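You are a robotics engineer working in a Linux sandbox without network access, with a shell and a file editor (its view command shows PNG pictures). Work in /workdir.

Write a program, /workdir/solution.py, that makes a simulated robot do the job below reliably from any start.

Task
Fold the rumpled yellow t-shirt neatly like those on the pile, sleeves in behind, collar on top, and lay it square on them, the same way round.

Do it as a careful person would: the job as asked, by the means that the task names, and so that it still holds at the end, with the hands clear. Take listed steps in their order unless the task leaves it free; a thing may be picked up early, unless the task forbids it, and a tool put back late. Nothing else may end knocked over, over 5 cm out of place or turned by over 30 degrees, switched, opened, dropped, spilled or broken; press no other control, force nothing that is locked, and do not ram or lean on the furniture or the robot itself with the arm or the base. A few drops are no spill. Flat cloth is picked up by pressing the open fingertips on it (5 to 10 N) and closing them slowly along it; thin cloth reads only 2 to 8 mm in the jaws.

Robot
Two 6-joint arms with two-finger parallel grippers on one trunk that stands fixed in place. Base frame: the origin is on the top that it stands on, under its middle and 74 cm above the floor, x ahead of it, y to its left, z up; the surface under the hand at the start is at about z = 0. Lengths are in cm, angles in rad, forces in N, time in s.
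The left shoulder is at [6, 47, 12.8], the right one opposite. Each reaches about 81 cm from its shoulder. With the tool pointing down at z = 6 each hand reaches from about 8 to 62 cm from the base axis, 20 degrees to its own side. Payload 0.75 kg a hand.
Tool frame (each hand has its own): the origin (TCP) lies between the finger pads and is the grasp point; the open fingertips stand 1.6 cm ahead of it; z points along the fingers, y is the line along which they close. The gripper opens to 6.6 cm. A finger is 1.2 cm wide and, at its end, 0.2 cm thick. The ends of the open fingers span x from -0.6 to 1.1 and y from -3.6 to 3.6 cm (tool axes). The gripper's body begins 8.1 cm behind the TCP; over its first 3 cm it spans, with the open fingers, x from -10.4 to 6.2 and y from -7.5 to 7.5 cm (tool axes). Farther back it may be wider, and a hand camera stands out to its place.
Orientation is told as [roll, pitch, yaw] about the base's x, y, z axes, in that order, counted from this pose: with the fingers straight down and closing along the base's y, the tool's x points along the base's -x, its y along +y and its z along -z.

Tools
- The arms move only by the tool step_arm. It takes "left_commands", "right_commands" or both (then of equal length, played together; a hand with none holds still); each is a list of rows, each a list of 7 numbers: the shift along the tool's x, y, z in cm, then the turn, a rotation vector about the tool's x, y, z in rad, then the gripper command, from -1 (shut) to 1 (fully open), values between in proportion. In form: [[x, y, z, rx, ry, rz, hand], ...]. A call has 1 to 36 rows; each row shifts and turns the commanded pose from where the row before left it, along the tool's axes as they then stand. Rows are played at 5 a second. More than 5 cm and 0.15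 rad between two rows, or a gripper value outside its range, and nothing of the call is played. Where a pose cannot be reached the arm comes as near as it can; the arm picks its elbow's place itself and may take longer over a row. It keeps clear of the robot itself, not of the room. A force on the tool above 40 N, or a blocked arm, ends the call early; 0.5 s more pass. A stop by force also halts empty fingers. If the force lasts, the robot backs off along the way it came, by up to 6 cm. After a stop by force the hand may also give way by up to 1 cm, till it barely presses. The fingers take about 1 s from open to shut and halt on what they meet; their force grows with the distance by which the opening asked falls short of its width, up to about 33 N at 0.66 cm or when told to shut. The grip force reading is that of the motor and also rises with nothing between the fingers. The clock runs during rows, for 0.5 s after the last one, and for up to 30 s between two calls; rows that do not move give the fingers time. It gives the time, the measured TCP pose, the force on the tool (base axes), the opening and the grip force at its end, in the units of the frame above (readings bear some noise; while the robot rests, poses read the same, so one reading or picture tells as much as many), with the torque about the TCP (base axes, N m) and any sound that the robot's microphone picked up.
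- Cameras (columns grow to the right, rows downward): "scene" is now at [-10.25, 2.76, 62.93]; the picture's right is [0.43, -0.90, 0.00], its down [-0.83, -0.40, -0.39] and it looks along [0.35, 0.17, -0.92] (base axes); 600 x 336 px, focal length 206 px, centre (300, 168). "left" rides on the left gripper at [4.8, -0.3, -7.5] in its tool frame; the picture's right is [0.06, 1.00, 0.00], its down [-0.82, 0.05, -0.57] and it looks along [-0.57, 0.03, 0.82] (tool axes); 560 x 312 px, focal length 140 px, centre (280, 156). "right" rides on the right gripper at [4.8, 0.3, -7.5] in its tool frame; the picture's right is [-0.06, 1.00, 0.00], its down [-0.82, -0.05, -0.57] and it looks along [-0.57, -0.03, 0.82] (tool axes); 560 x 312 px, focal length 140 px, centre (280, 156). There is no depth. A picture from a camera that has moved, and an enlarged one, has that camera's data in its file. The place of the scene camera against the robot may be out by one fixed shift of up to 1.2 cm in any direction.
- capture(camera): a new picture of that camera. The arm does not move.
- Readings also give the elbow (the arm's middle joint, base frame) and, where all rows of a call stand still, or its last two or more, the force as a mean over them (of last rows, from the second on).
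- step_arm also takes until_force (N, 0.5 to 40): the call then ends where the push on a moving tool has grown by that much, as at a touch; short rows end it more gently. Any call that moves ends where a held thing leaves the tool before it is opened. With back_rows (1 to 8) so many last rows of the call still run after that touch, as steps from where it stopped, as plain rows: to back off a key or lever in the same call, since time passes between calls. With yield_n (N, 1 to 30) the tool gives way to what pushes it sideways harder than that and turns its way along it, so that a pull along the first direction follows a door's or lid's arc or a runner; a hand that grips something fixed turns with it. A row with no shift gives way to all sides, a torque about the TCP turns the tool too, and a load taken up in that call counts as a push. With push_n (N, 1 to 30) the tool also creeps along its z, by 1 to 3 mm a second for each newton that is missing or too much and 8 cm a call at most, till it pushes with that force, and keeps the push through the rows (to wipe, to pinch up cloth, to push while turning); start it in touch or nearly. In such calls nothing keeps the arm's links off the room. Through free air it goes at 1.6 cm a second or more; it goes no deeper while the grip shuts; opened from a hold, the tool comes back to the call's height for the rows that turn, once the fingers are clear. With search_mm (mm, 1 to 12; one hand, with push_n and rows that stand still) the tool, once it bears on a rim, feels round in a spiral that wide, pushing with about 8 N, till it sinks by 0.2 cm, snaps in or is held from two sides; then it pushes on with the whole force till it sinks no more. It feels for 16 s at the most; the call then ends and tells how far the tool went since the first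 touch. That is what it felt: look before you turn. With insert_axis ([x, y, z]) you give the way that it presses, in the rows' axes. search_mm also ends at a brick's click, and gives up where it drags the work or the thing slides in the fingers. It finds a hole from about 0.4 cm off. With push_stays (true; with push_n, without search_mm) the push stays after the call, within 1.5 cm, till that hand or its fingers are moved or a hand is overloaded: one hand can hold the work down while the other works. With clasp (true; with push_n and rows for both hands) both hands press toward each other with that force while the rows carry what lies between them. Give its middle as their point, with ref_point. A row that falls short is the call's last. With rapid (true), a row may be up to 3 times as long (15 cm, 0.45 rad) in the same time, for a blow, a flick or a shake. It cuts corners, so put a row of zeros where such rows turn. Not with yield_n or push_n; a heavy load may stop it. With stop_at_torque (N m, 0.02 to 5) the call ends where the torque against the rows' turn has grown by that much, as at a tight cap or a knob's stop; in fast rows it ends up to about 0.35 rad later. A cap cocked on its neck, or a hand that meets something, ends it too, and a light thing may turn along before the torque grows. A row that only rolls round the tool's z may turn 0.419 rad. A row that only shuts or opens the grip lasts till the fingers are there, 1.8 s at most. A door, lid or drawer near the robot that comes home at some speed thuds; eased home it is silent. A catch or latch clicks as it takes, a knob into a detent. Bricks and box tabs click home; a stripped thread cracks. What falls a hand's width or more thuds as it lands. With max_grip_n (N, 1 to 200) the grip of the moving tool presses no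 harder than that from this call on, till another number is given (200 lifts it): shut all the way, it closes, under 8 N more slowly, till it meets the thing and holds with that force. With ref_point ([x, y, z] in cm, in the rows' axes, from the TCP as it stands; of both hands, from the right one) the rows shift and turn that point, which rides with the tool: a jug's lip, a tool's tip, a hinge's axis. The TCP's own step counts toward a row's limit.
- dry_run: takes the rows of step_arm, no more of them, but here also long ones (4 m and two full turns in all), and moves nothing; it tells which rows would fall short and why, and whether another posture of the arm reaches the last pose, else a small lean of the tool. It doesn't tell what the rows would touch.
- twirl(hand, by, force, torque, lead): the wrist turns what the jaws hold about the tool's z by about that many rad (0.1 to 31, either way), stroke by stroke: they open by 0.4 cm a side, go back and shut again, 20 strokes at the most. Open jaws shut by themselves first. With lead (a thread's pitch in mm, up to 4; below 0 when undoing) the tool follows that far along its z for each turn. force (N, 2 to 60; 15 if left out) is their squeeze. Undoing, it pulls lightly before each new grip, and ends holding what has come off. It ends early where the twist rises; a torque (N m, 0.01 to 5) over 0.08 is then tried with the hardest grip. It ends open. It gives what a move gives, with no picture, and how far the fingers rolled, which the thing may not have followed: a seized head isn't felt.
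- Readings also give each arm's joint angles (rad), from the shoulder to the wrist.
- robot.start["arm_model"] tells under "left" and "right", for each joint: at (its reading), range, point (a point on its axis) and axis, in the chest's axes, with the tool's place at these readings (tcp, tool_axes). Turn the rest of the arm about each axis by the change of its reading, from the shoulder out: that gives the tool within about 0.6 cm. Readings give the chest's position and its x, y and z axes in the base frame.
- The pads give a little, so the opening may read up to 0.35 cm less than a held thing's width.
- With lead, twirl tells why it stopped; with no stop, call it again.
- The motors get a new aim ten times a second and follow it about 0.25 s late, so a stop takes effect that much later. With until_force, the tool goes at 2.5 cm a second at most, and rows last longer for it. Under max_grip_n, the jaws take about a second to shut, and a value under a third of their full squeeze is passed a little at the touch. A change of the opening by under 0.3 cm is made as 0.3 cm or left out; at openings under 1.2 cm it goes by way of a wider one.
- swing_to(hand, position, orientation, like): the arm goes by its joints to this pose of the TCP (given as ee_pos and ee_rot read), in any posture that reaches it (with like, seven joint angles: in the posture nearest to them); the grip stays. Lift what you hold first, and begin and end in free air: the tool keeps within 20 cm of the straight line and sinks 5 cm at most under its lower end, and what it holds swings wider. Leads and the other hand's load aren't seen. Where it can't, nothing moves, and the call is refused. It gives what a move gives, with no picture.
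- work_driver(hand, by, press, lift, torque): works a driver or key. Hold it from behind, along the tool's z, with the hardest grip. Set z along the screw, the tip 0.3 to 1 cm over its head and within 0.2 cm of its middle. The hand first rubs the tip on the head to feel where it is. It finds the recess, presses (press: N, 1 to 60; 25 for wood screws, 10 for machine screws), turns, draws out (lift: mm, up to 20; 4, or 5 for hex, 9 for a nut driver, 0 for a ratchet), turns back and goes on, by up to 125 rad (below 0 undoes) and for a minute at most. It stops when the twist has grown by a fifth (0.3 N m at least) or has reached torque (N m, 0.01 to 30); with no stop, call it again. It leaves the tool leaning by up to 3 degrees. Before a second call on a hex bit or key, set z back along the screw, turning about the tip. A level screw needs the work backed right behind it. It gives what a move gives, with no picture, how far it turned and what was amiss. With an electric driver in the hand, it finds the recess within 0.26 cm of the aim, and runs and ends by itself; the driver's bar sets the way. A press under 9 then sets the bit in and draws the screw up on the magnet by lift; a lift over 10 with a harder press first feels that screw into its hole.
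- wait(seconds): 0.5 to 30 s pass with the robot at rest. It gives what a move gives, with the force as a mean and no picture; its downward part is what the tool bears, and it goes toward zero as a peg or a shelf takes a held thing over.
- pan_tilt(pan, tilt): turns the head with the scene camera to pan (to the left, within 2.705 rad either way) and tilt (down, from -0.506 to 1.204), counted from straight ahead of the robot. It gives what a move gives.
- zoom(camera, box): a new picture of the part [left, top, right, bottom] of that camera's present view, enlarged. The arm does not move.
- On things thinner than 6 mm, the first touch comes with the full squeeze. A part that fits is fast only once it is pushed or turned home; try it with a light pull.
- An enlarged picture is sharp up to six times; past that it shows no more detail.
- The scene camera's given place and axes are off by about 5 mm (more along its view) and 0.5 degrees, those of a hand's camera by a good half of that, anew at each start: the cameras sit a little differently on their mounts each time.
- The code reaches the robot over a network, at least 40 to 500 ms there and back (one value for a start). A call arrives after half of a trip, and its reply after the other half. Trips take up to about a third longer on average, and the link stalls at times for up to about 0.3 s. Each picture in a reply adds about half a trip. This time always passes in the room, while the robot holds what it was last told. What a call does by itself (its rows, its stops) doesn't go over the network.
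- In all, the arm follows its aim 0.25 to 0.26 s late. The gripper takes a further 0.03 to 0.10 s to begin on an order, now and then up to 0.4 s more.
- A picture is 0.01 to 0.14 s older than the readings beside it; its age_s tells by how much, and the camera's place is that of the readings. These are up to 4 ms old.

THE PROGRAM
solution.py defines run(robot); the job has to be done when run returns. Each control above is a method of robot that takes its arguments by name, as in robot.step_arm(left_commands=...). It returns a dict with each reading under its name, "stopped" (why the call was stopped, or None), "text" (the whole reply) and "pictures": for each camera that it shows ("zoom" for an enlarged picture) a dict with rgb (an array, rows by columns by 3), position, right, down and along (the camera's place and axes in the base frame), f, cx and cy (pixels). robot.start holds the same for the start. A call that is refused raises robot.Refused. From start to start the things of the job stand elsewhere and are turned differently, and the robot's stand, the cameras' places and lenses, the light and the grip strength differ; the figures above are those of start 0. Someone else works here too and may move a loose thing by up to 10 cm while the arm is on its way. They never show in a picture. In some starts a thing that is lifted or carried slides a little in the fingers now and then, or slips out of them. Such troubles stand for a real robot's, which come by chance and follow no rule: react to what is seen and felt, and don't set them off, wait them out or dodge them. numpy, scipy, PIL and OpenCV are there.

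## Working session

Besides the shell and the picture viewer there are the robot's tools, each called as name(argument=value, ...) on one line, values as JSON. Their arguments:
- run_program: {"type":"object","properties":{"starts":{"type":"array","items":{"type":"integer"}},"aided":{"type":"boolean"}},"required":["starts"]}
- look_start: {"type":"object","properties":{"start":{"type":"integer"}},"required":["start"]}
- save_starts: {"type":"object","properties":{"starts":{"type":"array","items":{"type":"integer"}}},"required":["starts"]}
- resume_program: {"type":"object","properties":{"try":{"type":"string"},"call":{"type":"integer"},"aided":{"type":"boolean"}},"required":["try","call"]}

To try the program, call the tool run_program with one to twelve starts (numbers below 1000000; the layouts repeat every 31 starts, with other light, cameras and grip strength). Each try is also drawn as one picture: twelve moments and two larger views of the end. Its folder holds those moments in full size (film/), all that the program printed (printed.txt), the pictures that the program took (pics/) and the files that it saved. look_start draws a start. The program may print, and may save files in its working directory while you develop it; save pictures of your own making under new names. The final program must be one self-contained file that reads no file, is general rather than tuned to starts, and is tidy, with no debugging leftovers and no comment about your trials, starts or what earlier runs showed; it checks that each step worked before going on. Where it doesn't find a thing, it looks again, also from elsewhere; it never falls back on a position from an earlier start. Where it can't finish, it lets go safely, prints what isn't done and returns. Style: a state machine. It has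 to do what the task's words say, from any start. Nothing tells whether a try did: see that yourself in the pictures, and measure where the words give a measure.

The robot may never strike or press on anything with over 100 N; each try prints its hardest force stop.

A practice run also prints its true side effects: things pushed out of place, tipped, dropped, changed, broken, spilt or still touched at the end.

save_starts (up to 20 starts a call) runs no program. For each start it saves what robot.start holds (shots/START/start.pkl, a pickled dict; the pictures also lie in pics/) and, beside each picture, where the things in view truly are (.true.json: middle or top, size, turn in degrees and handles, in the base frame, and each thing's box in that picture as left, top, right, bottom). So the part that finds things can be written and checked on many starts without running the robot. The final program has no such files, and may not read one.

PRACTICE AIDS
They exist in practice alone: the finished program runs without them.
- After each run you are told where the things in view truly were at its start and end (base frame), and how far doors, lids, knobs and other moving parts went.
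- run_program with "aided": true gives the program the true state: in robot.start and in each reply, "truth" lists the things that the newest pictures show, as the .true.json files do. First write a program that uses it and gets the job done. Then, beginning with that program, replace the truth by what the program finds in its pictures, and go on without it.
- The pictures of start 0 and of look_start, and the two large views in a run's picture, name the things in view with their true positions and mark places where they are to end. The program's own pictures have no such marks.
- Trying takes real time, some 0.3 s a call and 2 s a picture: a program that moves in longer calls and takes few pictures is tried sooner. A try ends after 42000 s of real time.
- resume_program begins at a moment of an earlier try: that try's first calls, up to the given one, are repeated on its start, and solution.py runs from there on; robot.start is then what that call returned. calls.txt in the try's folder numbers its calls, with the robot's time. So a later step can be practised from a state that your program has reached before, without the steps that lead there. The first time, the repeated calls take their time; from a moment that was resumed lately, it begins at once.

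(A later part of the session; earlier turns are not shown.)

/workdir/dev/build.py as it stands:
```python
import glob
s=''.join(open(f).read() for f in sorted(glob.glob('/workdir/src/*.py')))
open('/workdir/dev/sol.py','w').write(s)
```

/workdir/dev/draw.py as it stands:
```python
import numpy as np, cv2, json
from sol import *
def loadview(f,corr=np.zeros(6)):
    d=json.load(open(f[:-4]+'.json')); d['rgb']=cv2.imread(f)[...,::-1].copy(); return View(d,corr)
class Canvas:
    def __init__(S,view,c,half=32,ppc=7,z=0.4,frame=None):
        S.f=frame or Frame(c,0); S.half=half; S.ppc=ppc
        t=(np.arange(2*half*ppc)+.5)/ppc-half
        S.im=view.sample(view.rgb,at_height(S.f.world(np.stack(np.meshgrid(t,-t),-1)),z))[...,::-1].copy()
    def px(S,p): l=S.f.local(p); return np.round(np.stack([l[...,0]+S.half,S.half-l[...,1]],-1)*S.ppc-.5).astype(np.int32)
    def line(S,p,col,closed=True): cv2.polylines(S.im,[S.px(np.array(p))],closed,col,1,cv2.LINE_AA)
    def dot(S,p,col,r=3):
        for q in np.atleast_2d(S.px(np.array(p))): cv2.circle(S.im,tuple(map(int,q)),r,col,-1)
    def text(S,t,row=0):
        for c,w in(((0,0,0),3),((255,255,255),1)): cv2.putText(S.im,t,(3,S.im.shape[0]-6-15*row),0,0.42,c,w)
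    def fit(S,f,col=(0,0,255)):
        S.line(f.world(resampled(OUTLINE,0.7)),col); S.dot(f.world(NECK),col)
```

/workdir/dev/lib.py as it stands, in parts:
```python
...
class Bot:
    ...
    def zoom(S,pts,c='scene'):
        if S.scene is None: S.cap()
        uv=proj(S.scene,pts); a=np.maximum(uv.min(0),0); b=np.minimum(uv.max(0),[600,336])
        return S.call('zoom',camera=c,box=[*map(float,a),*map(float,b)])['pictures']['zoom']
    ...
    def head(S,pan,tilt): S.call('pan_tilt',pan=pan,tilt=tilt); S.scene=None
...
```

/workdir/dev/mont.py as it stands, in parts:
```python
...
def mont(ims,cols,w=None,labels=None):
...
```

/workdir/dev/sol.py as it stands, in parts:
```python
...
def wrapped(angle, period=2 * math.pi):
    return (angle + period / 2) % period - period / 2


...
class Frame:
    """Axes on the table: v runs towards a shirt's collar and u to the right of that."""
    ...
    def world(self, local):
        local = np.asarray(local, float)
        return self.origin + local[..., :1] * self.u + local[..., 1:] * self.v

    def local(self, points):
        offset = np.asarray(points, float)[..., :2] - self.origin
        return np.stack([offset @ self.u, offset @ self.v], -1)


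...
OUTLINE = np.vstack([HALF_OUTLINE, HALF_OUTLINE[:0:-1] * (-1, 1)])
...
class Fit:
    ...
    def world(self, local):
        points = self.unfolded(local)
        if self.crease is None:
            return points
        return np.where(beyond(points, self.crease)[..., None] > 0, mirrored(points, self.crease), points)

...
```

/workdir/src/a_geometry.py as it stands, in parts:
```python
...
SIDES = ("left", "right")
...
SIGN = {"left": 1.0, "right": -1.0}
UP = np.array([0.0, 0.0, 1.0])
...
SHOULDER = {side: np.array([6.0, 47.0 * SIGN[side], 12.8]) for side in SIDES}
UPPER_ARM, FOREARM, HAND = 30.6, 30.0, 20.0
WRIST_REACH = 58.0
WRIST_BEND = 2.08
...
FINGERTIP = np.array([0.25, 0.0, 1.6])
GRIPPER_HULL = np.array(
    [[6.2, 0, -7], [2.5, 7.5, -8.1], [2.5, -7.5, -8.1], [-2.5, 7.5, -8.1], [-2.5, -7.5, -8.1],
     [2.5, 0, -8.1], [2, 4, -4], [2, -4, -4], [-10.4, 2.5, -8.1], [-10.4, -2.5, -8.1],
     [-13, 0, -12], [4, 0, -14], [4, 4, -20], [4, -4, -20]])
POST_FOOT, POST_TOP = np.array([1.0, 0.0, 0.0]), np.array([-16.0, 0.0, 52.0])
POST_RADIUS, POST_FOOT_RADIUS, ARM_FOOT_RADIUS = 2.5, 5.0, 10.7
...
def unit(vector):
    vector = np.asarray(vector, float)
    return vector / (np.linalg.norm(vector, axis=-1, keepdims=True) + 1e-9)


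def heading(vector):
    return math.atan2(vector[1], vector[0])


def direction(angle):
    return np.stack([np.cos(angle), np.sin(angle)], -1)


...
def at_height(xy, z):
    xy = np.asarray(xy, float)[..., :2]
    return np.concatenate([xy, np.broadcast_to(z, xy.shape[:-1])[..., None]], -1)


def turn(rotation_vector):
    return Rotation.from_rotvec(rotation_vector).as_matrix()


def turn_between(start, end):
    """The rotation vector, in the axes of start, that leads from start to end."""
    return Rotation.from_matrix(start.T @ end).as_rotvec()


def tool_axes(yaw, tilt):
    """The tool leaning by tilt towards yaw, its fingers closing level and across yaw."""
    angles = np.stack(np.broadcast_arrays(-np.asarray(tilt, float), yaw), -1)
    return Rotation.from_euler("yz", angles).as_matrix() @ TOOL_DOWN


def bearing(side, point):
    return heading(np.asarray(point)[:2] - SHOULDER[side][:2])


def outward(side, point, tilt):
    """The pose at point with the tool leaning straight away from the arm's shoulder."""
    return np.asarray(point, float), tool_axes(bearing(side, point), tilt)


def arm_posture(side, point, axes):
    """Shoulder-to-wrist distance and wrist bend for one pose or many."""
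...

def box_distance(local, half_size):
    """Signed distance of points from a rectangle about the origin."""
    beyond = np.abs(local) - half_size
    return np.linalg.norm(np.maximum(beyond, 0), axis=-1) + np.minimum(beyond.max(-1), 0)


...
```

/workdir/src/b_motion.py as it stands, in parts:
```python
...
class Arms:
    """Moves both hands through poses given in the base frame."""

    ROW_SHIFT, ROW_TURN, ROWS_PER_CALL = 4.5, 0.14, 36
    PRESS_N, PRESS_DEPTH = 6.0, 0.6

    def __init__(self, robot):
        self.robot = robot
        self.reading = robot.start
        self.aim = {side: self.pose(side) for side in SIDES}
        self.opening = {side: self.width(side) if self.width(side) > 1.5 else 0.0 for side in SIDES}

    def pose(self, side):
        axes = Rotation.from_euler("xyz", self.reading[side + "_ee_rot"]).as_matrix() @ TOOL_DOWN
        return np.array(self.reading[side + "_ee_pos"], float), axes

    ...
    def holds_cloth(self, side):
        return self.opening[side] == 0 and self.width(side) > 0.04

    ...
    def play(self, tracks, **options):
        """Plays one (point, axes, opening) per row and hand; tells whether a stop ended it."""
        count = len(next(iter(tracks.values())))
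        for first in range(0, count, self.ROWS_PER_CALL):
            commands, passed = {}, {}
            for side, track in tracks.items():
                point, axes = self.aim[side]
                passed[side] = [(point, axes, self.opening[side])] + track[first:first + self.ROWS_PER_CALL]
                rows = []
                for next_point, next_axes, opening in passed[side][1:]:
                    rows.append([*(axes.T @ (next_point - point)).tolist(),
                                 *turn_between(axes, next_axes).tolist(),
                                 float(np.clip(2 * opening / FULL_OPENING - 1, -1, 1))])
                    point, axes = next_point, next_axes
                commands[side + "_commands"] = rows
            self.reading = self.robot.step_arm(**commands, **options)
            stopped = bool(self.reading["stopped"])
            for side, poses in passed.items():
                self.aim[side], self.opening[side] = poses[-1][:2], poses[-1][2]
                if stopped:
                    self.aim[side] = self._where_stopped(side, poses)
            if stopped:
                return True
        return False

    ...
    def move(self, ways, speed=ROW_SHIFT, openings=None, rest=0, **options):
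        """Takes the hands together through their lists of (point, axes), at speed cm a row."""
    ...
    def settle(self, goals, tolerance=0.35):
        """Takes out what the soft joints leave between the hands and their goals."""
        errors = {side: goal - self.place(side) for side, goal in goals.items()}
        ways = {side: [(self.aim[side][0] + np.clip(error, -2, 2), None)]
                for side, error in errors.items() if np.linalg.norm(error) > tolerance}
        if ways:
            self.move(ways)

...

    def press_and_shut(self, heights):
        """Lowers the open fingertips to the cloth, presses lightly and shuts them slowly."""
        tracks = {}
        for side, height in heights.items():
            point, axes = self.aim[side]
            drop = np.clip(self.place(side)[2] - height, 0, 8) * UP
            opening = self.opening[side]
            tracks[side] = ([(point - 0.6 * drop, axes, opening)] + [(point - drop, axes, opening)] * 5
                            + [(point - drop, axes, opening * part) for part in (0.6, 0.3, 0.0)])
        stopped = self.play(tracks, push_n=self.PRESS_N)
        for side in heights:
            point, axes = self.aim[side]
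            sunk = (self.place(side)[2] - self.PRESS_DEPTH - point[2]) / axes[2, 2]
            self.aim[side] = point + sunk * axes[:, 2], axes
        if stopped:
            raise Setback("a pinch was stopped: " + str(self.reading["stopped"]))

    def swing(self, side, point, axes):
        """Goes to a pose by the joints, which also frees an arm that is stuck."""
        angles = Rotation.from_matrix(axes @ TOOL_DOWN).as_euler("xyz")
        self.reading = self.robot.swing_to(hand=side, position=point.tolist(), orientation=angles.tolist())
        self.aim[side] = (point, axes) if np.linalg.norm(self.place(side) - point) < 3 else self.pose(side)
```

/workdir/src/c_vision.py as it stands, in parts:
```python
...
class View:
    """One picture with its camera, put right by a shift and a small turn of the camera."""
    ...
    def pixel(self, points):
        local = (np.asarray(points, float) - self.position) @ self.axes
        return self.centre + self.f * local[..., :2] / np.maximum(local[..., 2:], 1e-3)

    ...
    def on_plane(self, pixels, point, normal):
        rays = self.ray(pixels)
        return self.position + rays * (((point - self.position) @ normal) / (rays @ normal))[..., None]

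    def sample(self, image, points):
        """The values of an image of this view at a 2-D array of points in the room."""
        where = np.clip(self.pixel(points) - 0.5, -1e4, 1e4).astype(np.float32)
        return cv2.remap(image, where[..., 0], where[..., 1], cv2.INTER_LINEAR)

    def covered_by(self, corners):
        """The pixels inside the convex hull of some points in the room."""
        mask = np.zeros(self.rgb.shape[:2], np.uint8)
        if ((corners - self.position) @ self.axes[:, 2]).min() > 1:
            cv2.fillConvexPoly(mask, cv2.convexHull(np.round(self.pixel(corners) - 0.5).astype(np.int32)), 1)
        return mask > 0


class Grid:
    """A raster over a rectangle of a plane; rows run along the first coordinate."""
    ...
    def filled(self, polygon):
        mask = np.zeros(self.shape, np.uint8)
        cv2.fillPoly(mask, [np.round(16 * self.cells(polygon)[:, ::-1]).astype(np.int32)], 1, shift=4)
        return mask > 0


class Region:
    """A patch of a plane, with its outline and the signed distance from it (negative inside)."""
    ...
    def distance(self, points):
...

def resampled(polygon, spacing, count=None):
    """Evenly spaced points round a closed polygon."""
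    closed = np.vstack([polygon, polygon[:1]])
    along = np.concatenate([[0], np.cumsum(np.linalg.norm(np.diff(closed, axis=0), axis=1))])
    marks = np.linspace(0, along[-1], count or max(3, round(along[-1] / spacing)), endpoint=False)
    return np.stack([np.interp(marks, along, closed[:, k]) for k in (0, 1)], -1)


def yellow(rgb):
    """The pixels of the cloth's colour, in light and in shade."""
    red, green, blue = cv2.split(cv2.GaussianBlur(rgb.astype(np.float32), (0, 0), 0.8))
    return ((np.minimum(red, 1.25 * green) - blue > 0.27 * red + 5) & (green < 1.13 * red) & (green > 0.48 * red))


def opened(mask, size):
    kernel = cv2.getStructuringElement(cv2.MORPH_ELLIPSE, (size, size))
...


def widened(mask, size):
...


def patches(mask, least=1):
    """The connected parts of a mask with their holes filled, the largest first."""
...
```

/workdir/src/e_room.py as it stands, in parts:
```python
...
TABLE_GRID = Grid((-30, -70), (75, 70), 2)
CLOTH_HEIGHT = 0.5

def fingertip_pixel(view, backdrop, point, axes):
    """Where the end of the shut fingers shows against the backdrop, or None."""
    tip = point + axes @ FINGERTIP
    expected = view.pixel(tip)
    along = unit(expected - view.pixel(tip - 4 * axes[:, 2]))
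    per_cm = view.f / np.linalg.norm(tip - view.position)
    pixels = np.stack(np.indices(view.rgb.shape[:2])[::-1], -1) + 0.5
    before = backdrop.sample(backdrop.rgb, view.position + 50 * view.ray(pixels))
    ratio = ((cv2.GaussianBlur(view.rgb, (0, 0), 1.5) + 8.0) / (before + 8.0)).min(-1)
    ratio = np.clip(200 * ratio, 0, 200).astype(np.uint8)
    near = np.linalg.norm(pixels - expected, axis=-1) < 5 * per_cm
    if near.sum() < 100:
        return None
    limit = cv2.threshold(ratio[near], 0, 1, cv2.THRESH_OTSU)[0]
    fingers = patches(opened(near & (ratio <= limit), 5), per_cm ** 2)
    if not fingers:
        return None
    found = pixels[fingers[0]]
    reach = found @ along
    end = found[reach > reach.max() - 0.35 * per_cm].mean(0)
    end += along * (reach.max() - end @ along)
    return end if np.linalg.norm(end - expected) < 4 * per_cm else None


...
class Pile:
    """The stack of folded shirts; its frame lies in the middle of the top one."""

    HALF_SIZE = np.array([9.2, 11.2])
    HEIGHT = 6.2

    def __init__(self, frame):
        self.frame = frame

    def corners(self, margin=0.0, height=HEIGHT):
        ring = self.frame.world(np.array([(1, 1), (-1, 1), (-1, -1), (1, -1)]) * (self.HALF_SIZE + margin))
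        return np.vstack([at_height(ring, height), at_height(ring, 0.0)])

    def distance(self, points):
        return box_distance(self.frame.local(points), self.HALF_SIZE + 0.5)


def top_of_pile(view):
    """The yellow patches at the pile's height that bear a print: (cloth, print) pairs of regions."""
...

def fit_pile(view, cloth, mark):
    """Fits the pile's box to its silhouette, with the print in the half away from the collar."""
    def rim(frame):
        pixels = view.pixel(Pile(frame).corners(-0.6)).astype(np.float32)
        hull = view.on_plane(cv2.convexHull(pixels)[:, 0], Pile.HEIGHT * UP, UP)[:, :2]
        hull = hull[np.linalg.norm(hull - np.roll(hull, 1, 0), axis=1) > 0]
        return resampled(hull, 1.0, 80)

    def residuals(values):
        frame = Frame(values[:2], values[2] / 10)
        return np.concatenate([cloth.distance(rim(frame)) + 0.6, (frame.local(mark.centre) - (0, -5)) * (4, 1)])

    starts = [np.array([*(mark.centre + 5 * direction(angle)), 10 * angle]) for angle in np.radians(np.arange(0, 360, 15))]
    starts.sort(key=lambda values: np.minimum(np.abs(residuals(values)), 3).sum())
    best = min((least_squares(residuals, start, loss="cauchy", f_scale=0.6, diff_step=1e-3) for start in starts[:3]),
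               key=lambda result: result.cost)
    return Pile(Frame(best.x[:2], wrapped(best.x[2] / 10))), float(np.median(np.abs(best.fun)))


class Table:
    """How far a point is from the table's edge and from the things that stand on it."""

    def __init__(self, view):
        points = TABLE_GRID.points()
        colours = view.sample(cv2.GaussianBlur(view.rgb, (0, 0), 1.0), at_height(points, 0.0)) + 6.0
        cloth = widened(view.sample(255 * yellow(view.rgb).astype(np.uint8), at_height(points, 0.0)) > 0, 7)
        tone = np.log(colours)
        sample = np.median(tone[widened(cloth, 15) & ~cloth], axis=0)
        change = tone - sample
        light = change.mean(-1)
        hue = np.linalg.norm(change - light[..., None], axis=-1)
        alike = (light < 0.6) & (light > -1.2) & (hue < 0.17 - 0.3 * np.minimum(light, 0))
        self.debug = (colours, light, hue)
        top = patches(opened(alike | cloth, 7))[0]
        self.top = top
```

View /workdir/view/a.png

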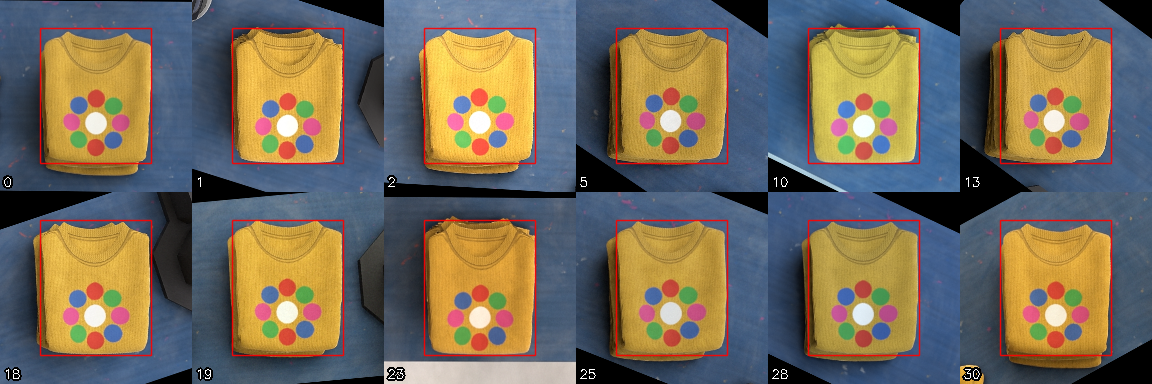

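```bash
cd /workdir; python - <<'E'
s=open('src/e_room.py').read()
a=s.index('def fit_pile'); b=s.index('class Table')
s=s[:a]+'''def fit_pile(view, cloth, mark):
    """Fits the top shirt's edges that face away from the camera, with the print off its middle."""
    along = np.linspace(-0.7, 0.7, 12)[:, None]
    outwards = np.repeat([(1, 0), (-1, 0), (0, -1), (0, 1)], len(along), axis=0)
    rim = (outwards + np.tile(along, (4, 1)) * outwards[:, ::-1]) * (Pile.HALF_SIZE - (0.3, 0.4))

    def residuals(values):
        frame = Frame(values[:2], values[2] / 10)
        gaps = cloth.distance(frame.world(rim))
        hides_side = ((rim - frame.local(view.position)) * outwards).sum(-1) > 2
        gaps = np.where(hides_side, gaps, np.maximum(gaps, 0) + 0.1 * np.minimum(gaps, 0))
        return np.concatenate([gaps, np.tile(frame.local(mark.centre) - Pile.PRINT, 12)])

    starts = [np.array([*Frame(mark.centre, angle).world(-Pile.PRINT), 10 * angle])
              for angle in np.radians(np.arange(0, 360, 6))]
    start = min(starts, key=lambda values: np.minimum(np.abs(residuals(values)), 3).sum())
    best = least_squares(residuals, start, loss="cauchy", f_scale=0.6, diff_step=1e-3)
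    return Pile(Frame(best.x[:2], wrapped(best.x[2] / 10))), float(np.abs(best.fun).mean())


'''+s[b:]
s=s.replace("    HEIGHT = 6.2\n","    PRINT = np.array([0.0, -4.8])\n    HEIGHT = 6.2\n")
open('src/e_room.py','w').write(s)
s=open('/workdir/src/c_vision.py').read()
s=s.replace("def resampled(polygon, spacing, count=None):","def resampled(polygon, spacing):").replace("count or max(3","max(3")
open('/workdir/src/c_vision.py','w').write(s)
E
python dev/build.py; python dev/t_cal.py | cut -c1-3,50-; cat > dev/t_tab.py <<'E'
import sys,pickle,time; sys.path.insert(0,'/workdir/dev')
from draw import *; from mont import mont
ims=[];CORR=pickle.load(open('dev/corr.pkl','rb'))
for s in [0, 1, 2, 10, 13, 19, 23, 30]:
    D=pickle.load(open(f'runs/006_start{s}/D.pkl','rb')); T=Table(View(D['scene'],CORR[s])); c,l,h=T.debug
    g=lambda a:cv2.cvtColor(np.clip(a,0,255).astype(np.uint8),cv2.COLOR_GRAY2BGR)
    for im in (np.clip(c,0,255).astype(np.uint8)[...,::-1],g(128+l*128),g(h*600),g(T.top*255)): ims.append(im[::-1,::-1].copy())
cv2.imwrite('view/a.png',mont(ims,8,180))
E
python dev/t_tab.py
```

```text
 0  1 a=109 err=0.27 m=[-0.  -4.5] d=[0.5 0.4] -0.9 | 1 a=113 err=0.26 m=[ 0.  -4.5] d=[0.4 0.3] -1.0 0.1s
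 1  1 a=111 err=0.05 m=[ 0.  -4.8] d=[ 0.5 -0.2] -0.4 | 1 a=114 err=0.06 m=[ 0.  -4.8] d=[ 0.5 -0.2] -0.4 0.1s
 2  1 a=111 err=0.24 m=[ 0.  -4.5] d=[-0.4  1.2] 0.1 | 1 a=115 err=0.24 m=[ 0.  -4.5] d=[-0.4  1.2] 0.4 0.1s
 5  1 a=112 err=0.23 m=[ 0.  -4.5] d=[0.3 0.3] -0.9 | 1 a=114 err=0.22 m=[ 0.  -4.5] d=[0.3 0.2] -0.9 0.1s
10  1 a=115 err=0.11 m=[-0.  -4.9] d=[-0.  -0.3] -1.1 | 1 a=117 err=0.10 m=[-0.  -4.9] d=[-0.1 -0.3] -0.7 0.1s
13 a=109 err=0.24 m=[ 0.  -4.5] d=[0.3 0.2] -1.0 | 1 a=111 err=0.23 m=[ 0.1 -4.6] d=[0.2 0.1] -0.5 0.1s
18 a=112 err=0.19 m=[-0.1 -4.5] d=[0. 0.] 0.1 | 1 a=114 err=0.16 m=[-0.  -4.6] d=[0.1 0. ] -0.2 0.1s
19  1 a=112 err=0.20 m=[-0.  -4.5] d=[-0.1  0.4] 0.9 | 1 a=114 err=0.20 m=[ 0.  -4.5] d=[0.  0.4] -0.1 0.1s
23 a=108 err=0.09 m=[-0.  -4.7] d=[ 0.2 -0.1] 0.0 | 1 a=114 err=0.06 m=[-0.  -4.8] d=[ 0.3 -0.2] -0.0 0.1s
25 a=112 err=0.22 m=[-0.  -4.5] d=[0.1 0.4] -0.5 | 1 a=115 err=0.22 m=[-0.  -4.5] d=[0.1 0.3] -0.8 0.1s
28  1 a=113 err=0.26 m=[ 0.1 -4.5] d=[0.7 0.1] -1.9 | 1 a=115 err=0.23 m=[ 0.  -4.5] d=[0.6 0.1] -0.8 0.1s
30  1 a=110 err=0.27 m=[-0.  -4.5] d=[0.2 0.4] -0.1 | 1 a=112 err=0.30 m=[-0.  -4.5] d=[0.2 0.3] -0.5 0.1s
```

View /workdir/view/a.png

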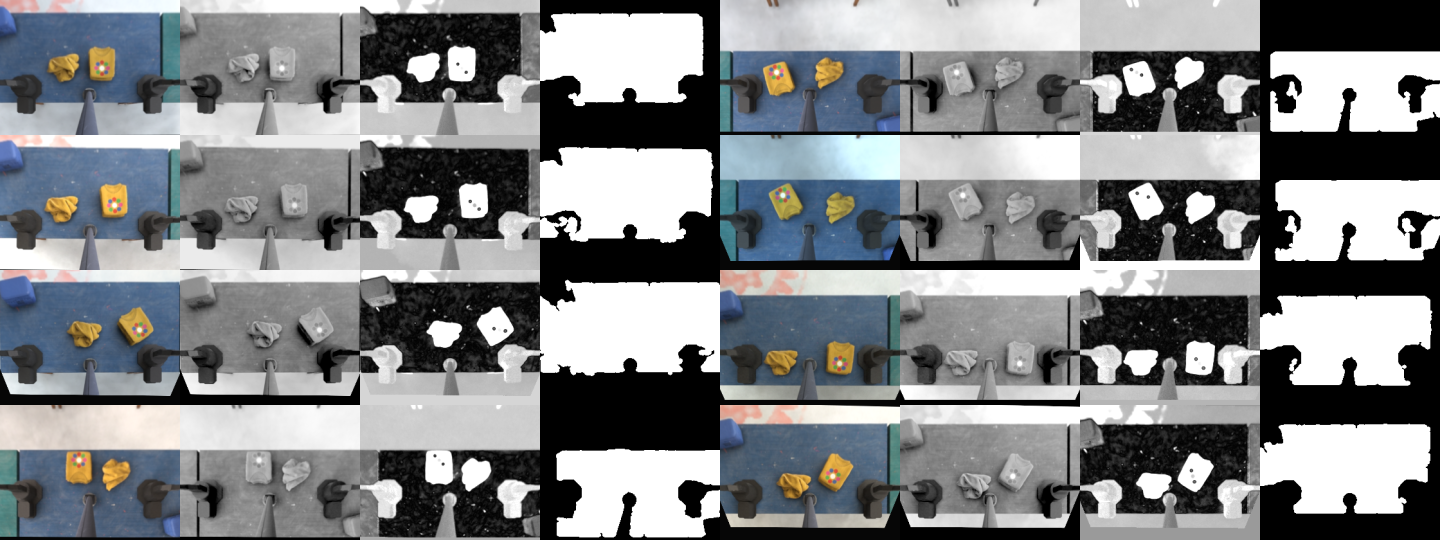

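```bash
cd /workdir; python - <<'E'
s=open('src/e_room.py').read()
a=s.index('class Table')
s=s[:a]+'''class Table:
    """How far a point is from the table's edge and from the things that stand on it."""

    def __init__(self, view):
        floor = at_height(TABLE_GRID.points(), 0.0)
        cloth = widened(view.sample(255 * yellow(view.rgb).astype(np.uint8), floor) > 0, 9)
        tone = np.log(cv2.medianBlur(view.sample(view.rgb, floor), 5) + 6.0)
        change = tone - np.median(tone[widened(cloth, 21) & ~cloth], axis=0)
        light = change.mean(-1)
        hue = np.linalg.norm(change - light[..., None], axis=-1)
        bare = patches(opened((np.abs(light + 0.2) < 0.8) & (hue < 0.12 - 0.1 * np.minimum(light, 0)), 5))[0]
        top = TABLE_GRID.filled(cv2.convexHull(TABLE_GRID.points()[bare].astype(np.float32))[:, 0])
        things = opened(top & ~bare & ~cloth, 9)
        things |= np.linalg.norm(floor, axis=-1) < POST_FOOT_RADIUS
        for shoulder in SHOULDER.values():
            things |= np.linalg.norm(floor[..., :2] - shoulder[:2], axis=-1) < ARM_FOOT_RADIUS
        self.top, self.things = Region(TABLE_GRID, top), Region(TABLE_GRID, things)


class Sight:
    """The shirt as one close-up shows it."""

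    def __init__(self, view, silhouette):
        self.view, self.silhouette = view, silhouette


class Eyes:
    """The scene camera and what it has shown of the pile and the table."""

    PAN, TILT = 0.0, 1.2

    def __init__(self, robot):
        self.robot = robot
        self.correction = np.zeros(6)
        self.overview = self.pile = self.table = None

    def turn_head(self, pan=PAN, tilt=TILT):
        self.robot.pan_tilt(pan=pan, tilt=tilt)

    def capture(self):
        self.overview = View(self.robot.capture(camera="scene")["pictures"]["scene"], self.correction)
        return self.overview

    def enlarge(self, points, margin):
        """The raw picture of the part of the view that holds these points."""
        around = np.reshape(points, (-1, 1, 3)) + margin * np.array([(1, 1, 0), (1, -1, 0), (-1, 1, 0), (-1, -1, 0)])
        pixels = self.overview.pixel(around.reshape(-1, 3))
        size = np.array(self.overview.rgb.shape[1::-1])
        low = np.clip(pixels.min(0), 0, size - 20)
        high = np.clip(pixels.max(0), low + 20, size)
        return self.robot.zoom(camera="scene", box=[*low.tolist(), *high.tolist()])["pictures"]["zoom"]

    def close_up(self, points, margin):
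        return View(self.enlarge(points, margin), self.correction)

    def find_pile(self):
        """Looks for the pile in the newest overview; keeps the last sighting if it is covered."""
        found = [fit_pile(self.overview, *pair) for pair in top_of_pile(self.overview)]
        pile, error = min(found, key=lambda entry: entry[1], default=(None, math.inf))
        if error < 0.8:
            self.pile = pile
        return error < 0.8

    def _cloth(self, view, grid):
        mask = yellow(view.rgb) & ~view.covered_by(self.pile.corners(1.2))
        mask = view.sample(255 * mask.astype(np.uint8), at_height(grid.points(), CLOTH_HEIGHT)) > 127
        return patches(opened(mask, 3), 30 * grid.per_cm ** 2)

    def find_shirt(self):
        """The shirt beside the pile, or None if the newest overview does not show it."""
        rough = self._cloth(self.overview, TABLE_GRID)
        if not rough:
            return None
        points = TABLE_GRID.points()[rough[0]]
        view = self.close_up(at_height(points[::7], 0.0), 4)
        grid = Grid(points.min(0) - 8, points.max(0) + 8, 6)
        fine = self._cloth(view, grid)
        return Sight(view, Region(grid, fine[0])) if fine else None
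'''
s=s.replace('''def fingertip_pixel(view, backdrop, point, axes):
    """Where the end of the shut fingers shows against the backdrop, or None."""
    tip = point + axes @ FINGERTIP
''','''def fingertip_pixel(view, backdrop, tip, axes):
    """Where the end of the shut fingers shows against the backdrop, or None."""
''')
open('src/e_room.py','w').write(s)

s=open('src/a_geometry.py').read()
s=s.replace("UPPER_ARM, FOREARM, HAND = 30.6, 30.0, 20.0","UPPER_ARM, FOREARM, HAND = 30.6, 30.0, 21.6")
s=s.replace("[-13, 0, -12], [4, 0, -14], [4, 4, -20], [4, -4, -20]])","[-13, 0, -12], [4, 0, -14], [4, 4, -20], [4, -4, -20]]) - FINGERTIP")
s=s.replace('''def box_distance''','''def post_distance(points):
    """The distance of points from the post that carries the head."""
    along = POST_TOP - POST_FOOT
    share = np.clip((points - POST_FOOT) @ along / (along @ along), 0, 1.3)
    return np.linalg.norm(points - POST_FOOT - share[..., None] * along, axis=-1) - POST_RADIUS


def excess(values):
    """The squares of what lies above zero."""
    return np.maximum(values, 0) ** 2


def box_distance''')
open('src/a_geometry.py','w').write(s)

s=open('src/b_motion.py').read()
s=s.replace('"""Moves both hands through poses given in the base frame."""','"""Moves both hands through poses, each the fingertips\' place and the tool\'s axes in the base frame."""')
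s=s.replace('return np.array(self.reading[side + "_ee_pos"], float), axes','return np.array(self.reading[side + "_ee_pos"], float) + axes @ FINGERTIP, axes')
s=s.replace('''rows.append([*(axes.T @ (next_point - point)).tolist(),
                                 *turn_between''','''shift = next_point - point - (next_axes - axes) @ FINGERTIP
                    rows.append([*(axes.T @ shift).tolist(), *turn_between''')
s=s.replace('''self.reading = self.robot.swing_to(hand=side, position=point.tolist(), orientation=angles.tolist())''','''self.reading = self.robot.swing_to(hand=side, position=(point - axes @ FINGERTIP).tolist(),
                                           orientation=angles.tolist())''')
s=s.replace("def press_and_shut(self, heights):","def press_and_shut(self, heights, force):").replace("push_n=self.PRESS_N","push_n=force").replace("PRESS_N, PRESS_DEPTH = 6.0, 0.6","PRESS_DEPTH = 0.6")
open('src/b_motion.py','w').write(s)
E
cat > src/f_plan.py <<'E'


# ---------------------------------------------------------------- planning

YAWS = np.radians(np.arange(-150, 151, 5))
TILTS = np.radians(np.arange(-30, 51, 5))


def pose_costs(side, point, axes, pile, partner=None):
    """How awkward poses are: out of reach, or near the post, the pile, the table or the other hand."""
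    span, bend = arm_posture(side, point + 1.5 * UP, axes)
    hull = point + np.einsum("...ij,kj->...ki", axes, GRIPPER_HULL)
    above_pile = np.maximum(pile.distance(hull), hull[..., 2] - Pile.HEIGHT)
    cost = 8 * excess(span - WRIST_REACH + 0.5) + 100 * excess(bend - WRIST_BEND + 0.05)
    cost += excess(3 - post_distance(hull).min(-1)) + excess(2 - above_pile.min(-1)) + excess(1 - hull[..., 2].min(-1))
    if partner is not None:
        middle = (point[:2] + partner[:2]) / 2
        cost += excess(((hull[..., :2] - middle) @ unit(partner[:2] - middle)).max(-1) + 2)
    return cost


def stance(side, points, closing, pile, partners=None, leans=None, strictness=4.0):
    """The cost and tool axes for working at points in turn, with one yaw and closing along a line.

    leans are the level directions in which the tool should tilt at each point, times the tilt.
    """
    yaws = bearing(side, points[0]) + YAWS
    axes = tool_axes(np.repeat(yaws, len(TILTS)), np.tile(TILTS, len(yaws))).reshape(len(yaws), len(TILTS), 3, 3)
    total = strictness * wrapped(yaws + math.pi / 2 - closing, math.pi) ** 2 + 0.15 * YAWS ** 2
    chosen = []
    for index, point in enumerate(points):
        wanted = direction(yaws) @ (np.zeros(2) if leans is None else leans[index])
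        cost = pose_costs(side, point, axes, pile, None if partners is None else partners[index])
        cost += 2 * (TILTS - wanted[:, None]) ** 2
        total += cost.min(1)
        chosen.append(cost.argmin(1))
    best = total.argmin()
    return float(total[best]), [axes[best, tilts[best]] for tilts in chosen]


def reach_cost(side, points, height=0.0):
    """How awkward it is for a hand to work above these points of the table."""
    shoulder = SHOULDER[side][:2]
    offset = points - shoulder
    distance = np.linalg.norm(offset, axis=-1)
    post = (POST_FOOT + (POST_TOP - POST_FOOT) * (height + 8) / POST_TOP[2])[:2] - shoulder
    share = np.clip(offset @ post / distance ** 2, 0, 1)
    gap = np.linalg.norm(share[..., None] * offset - post, axis=-1)
    behind = (share < 1) & (SIGN[side] * (offset[..., 0] * post[1] - offset[..., 1] * post[0]) > 0)
    return (0.01 * excess(distance - 56) + 0.5 * excess(distance - 69) + 0.1 * excess(20 - distance)
            + 0.3 * excess(np.where(behind, 9 + gap, 9 - gap)))


def best_frame(eyes, footprint, reaches, angles):
    """The cost and frame that keep a footprint on free table and the hands at ease.

    reaches lists (hands, point, height): one of these hands has to get to that point of the frame.
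    """
    points = TABLE_GRID.points()
    in_view = eyes.overview.on_plane(eyes.overview.pixel(eyes.pile.corners()), np.zeros(3), UP)[:, :2]
    hidden = Region(TABLE_GRID, TABLE_GRID.filled(cv2.convexHull(in_view.astype(np.float32))[:, 0]))
    things = np.minimum(eyes.table.things.field, eyes.pile.distance(points))
    crowding = (excess(2 - things) + 0.1 * excess(6 - things) + 0.5 * excess(2.5 - hidden.field)
                + 0.6 * excess(eyes.table.top.field + 2) + 0.05 * excess(eyes.table.top.field + 6))
    middle = footprint.mean(0)
    middles = points[eyes.table.top.mask][:, :2]
    middles = middles[(np.abs(middles[:, 1]) < 45) & (middles[:, 0] > -5) & (middles % 1.5 == 0).all(1)]
    best = (math.inf, None)
    for angle in angles:
        frame = Frame((0, 0), angle)
        origins = middles - frame.world(middle)
        cells = np.clip(np.round(TABLE_GRID.cells(origins[:, None] + frame.world(footprint))).astype(int),
                        0, np.array(TABLE_GRID.shape) - 1)
        costs = crowding[cells[..., 0], cells[..., 1]]
        costs = 2 * costs.mean(1) + 0.2 * costs.max(1) + 0.01 * np.linalg.norm(middles - (20, 0), axis=1)
        for hands, point, height in reaches:
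            costs += np.min([reach_cost(side, origins + frame.world(point), height) for side in hands], axis=0)
        best = min(best, (float(costs.min()), Frame(origins[costs.argmin()], angle)), key=lambda entry: entry[0])
    return best


def lattice(us, vs):
    return np.array([(u, v) for u in us for v in vs], float)


def tips_of(silhouette, depth=3.0):
    """The corners of a silhouette, as (point, inward direction, sharpness)."""
    outline = silhouette.outline
    step = round(depth / 0.25)
    before, after = np.roll(outline, step, 0) - outline, np.roll(outline, -step, 0) - outline
    inwards = unit(unit(before) + unit(after))
    sharpness = np.where(silhouette.distance(outline + 0.5 * (before + after)) < 0,
                         math.pi - np.arccos(np.clip((unit(before) * unit(after)).sum(1), -1, 1)), 0)
    peaks = [k for k in range(len(outline))
             if sharpness[k] > 0.5 and sharpness[k] >= np.roll(sharpness, step - k)[:2 * step + 1].max()]
    return [(outline[k], inwards[k], float(sharpness[k])) for k in peaks]
E
cat > src/g_hands.py <<'E'


# ---------------------------------------------------------------- handling cloth

class Hands:
    """Pinches cloth, carries it and lets go of it."""

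    TRAVEL_HEIGHT, HOVER_HEIGHT, RELEASE_HEIGHT = 13.0, 2.6, 1.0
    REST = {side: outward(side, (33, 47 * SIGN[side], 24), 0.0) for side in SIDES}

    def __init__(self, arms):
        self.arms = arms

    def _route(self, side, point, axes):
        """A way to a pose above the things on the table, turning the wrist the way that is free."""
        start, start_axes = self.arms.aim[side]
        start = at_height(start, max(start[2], self.TRAVEL_HEIGHT))
        end = at_height(point, max(point[2], self.TRAVEL_HEIGHT))
        middle = (start + end) / 2
        middle[0] = max(middle[0], min(20.0, 34.0 - abs(middle[1])))
        twists = [wrapped(heading(each[:, 1]) - math.pi / 2 - bearing(side, place))
                  for place, each in ((start, start_axes), (end, axes))]
        lean = np.cross(-UP, (start_axes[:, 2] + axes[:, 2]) / 2)
        halfway = turn(lean) @ tool_axes(bearing(side, middle) + sum(twists) / 2, 0.0)
        return [(start, start_axes), (middle, halfway), (end, axes), (point, axes)]

    def go(self, poses, openings=None):
        self.arms.move({side: self._route(side, *pose) for side, pose in poses.items()}, openings=openings)

    def park(self, sides=SIDES):
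        away = [side for side in sides if np.linalg.norm(self.arms.aim[side][0] - self.REST[side][0]) > 1]
        if away:
            self.go({side: self.REST[side] for side in away})

    def pinch(self, poses, opening=4.0, force=6.0):
        """Pinches the cloth at these poses; tells which hands hold some."""
        arms = self.arms
        above = {side: point + self.HOVER_HEIGHT * UP for side, (point, _) in poses.items()}
        self.go({side: (above[side], axes) for side, (_, axes) in poses.items()}, dict.fromkeys(poses, opening))
        arms.settle(above, 0.5)
        arms.press_and_shut({side: point[2] + 0.5 for side, (point, _) in poses.items()}, force)
        return [side for side in poses if arms.holds_cloth(side)]

    def let_go(self, sides, opening=3.5):
        """Opens the fingers and lifts them clear."""
        arms = self.arms
        arms.play({side: [(*arms.aim[side], opening)] * 2 for side in sides})
        arms.move({side: [(arms.aim[side][0] + 4 * UP, None)] for side in sides}, speed=2.5)

    def set_down(self, goals):
        """Brings the held cloth exactly to its goals and lets go."""
        self.arms.settle(goals)
        self.let_go(list(goals))

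    def fold_over(self, ends, rise):
        """Carries the pinched cloth through a low arch to the end poses."""
        ways = {}
        for side, (end, end_axes) in ends.items():
            start, axes = self.arms.aim[side]
            start = at_height(start, self.arms.place(side)[2] + 0.5)
            twist = turn_between(axes, end_axes)
            height = rise * np.linalg.norm((end - start)[:2]) / 2 + 0.8
            ways[side] = [(start + (end - start) * share + height * math.sin(angle) * UP, axes @ turn(twist * share))
                          for angle in np.linspace(0, math.pi, 11)[1:] for share in [(1 - math.cos(angle)) / 2]]
        self.arms.move(ways, speed=2.0)

    def lay(self, frame, spots, axes, length, drag, speed=3.0, end_height=1.5):
        """Lays hanging cloth of this length along the frame's v, so that the hands end on their spots."""
        ways = {side: [] for side in spots}
        for share in np.linspace(0, 1, 9):
            height = end_height + (length + 1.5 - end_height) * (1 - share ** 1.35)
            for side, spot in spots.items():
                place = frame.world(np.array(spot) - (0, (length + drag) * (1 - share)))
                ways[side].append((at_height(place, height), axes[side]))
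        self.arms.move({side: way[:1] for side, way in ways.items()}, rest=2)
        self.arms.move({side: way[1:] for side, way in ways.items()}, speed=speed)
E
python dev/build.py; cat > dev/t_tab.py <<'E'
import sys,pickle,time; sys.path.insert(0,'/workdir/dev')
from draw import *; from mont import mont
ims=[];CORR=pickle.load(open('dev/corr.pkl','rb'))
for s in [0, 1, 2, 5, 10, 13, 18, 19, 23, 25, 28, 30]:
    D=pickle.load(open(f'runs/006_start{s}/D.pkl','rb')); E=Eyes(None); v=E.overview=View(D['scene'],CORR[s]); E.find_pile(); E.table=T=Table(v)
    C=Canvas(v,(20,0),62,2,0.)
    for R,col in((T.top,(0,255,0)),(T.things,(255,0,255))):
        for c in cv2.findContours(R.mask.astype(np.uint8),cv2.RETR_LIST,cv2.CHAIN_APPROX_NONE)[0]: C.line(TABLE_GRID.points(c[:,0,::-1]),col)
    fp=np.vstack([resampled(OUTLINE,4),lattice((-8,0,8),(10,20,30))]); t0=time.time(); o=''
    for k,col in((1,(0,0,255)),(-1,(255,255,255))):
        re=[((sd,),(-k*SIGN[sd]*11.5,v_),h) for sd in SIDES for v_,h in((39,0),(-3,40))]+[(SIDES,(g*u,v_),0) for g in(1,-1) for u,v_ in((22,31),(14,2))]
        c,f=best_frame(E,fp,re,np.radians(np.arange(-60,61,7.5))+(k<0)*math.pi); C.line(f.world(OUTLINE),col); o+=f' {c:.1f}'
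    C.text(f'{s}{o} {time.time()-t0:.1f}s'); ims.append(C.im[20:])
cv2.imwrite('view/a.png',mont(ims,4,330))
E
python dev/t_tab.py
```

```text
(no output)
```

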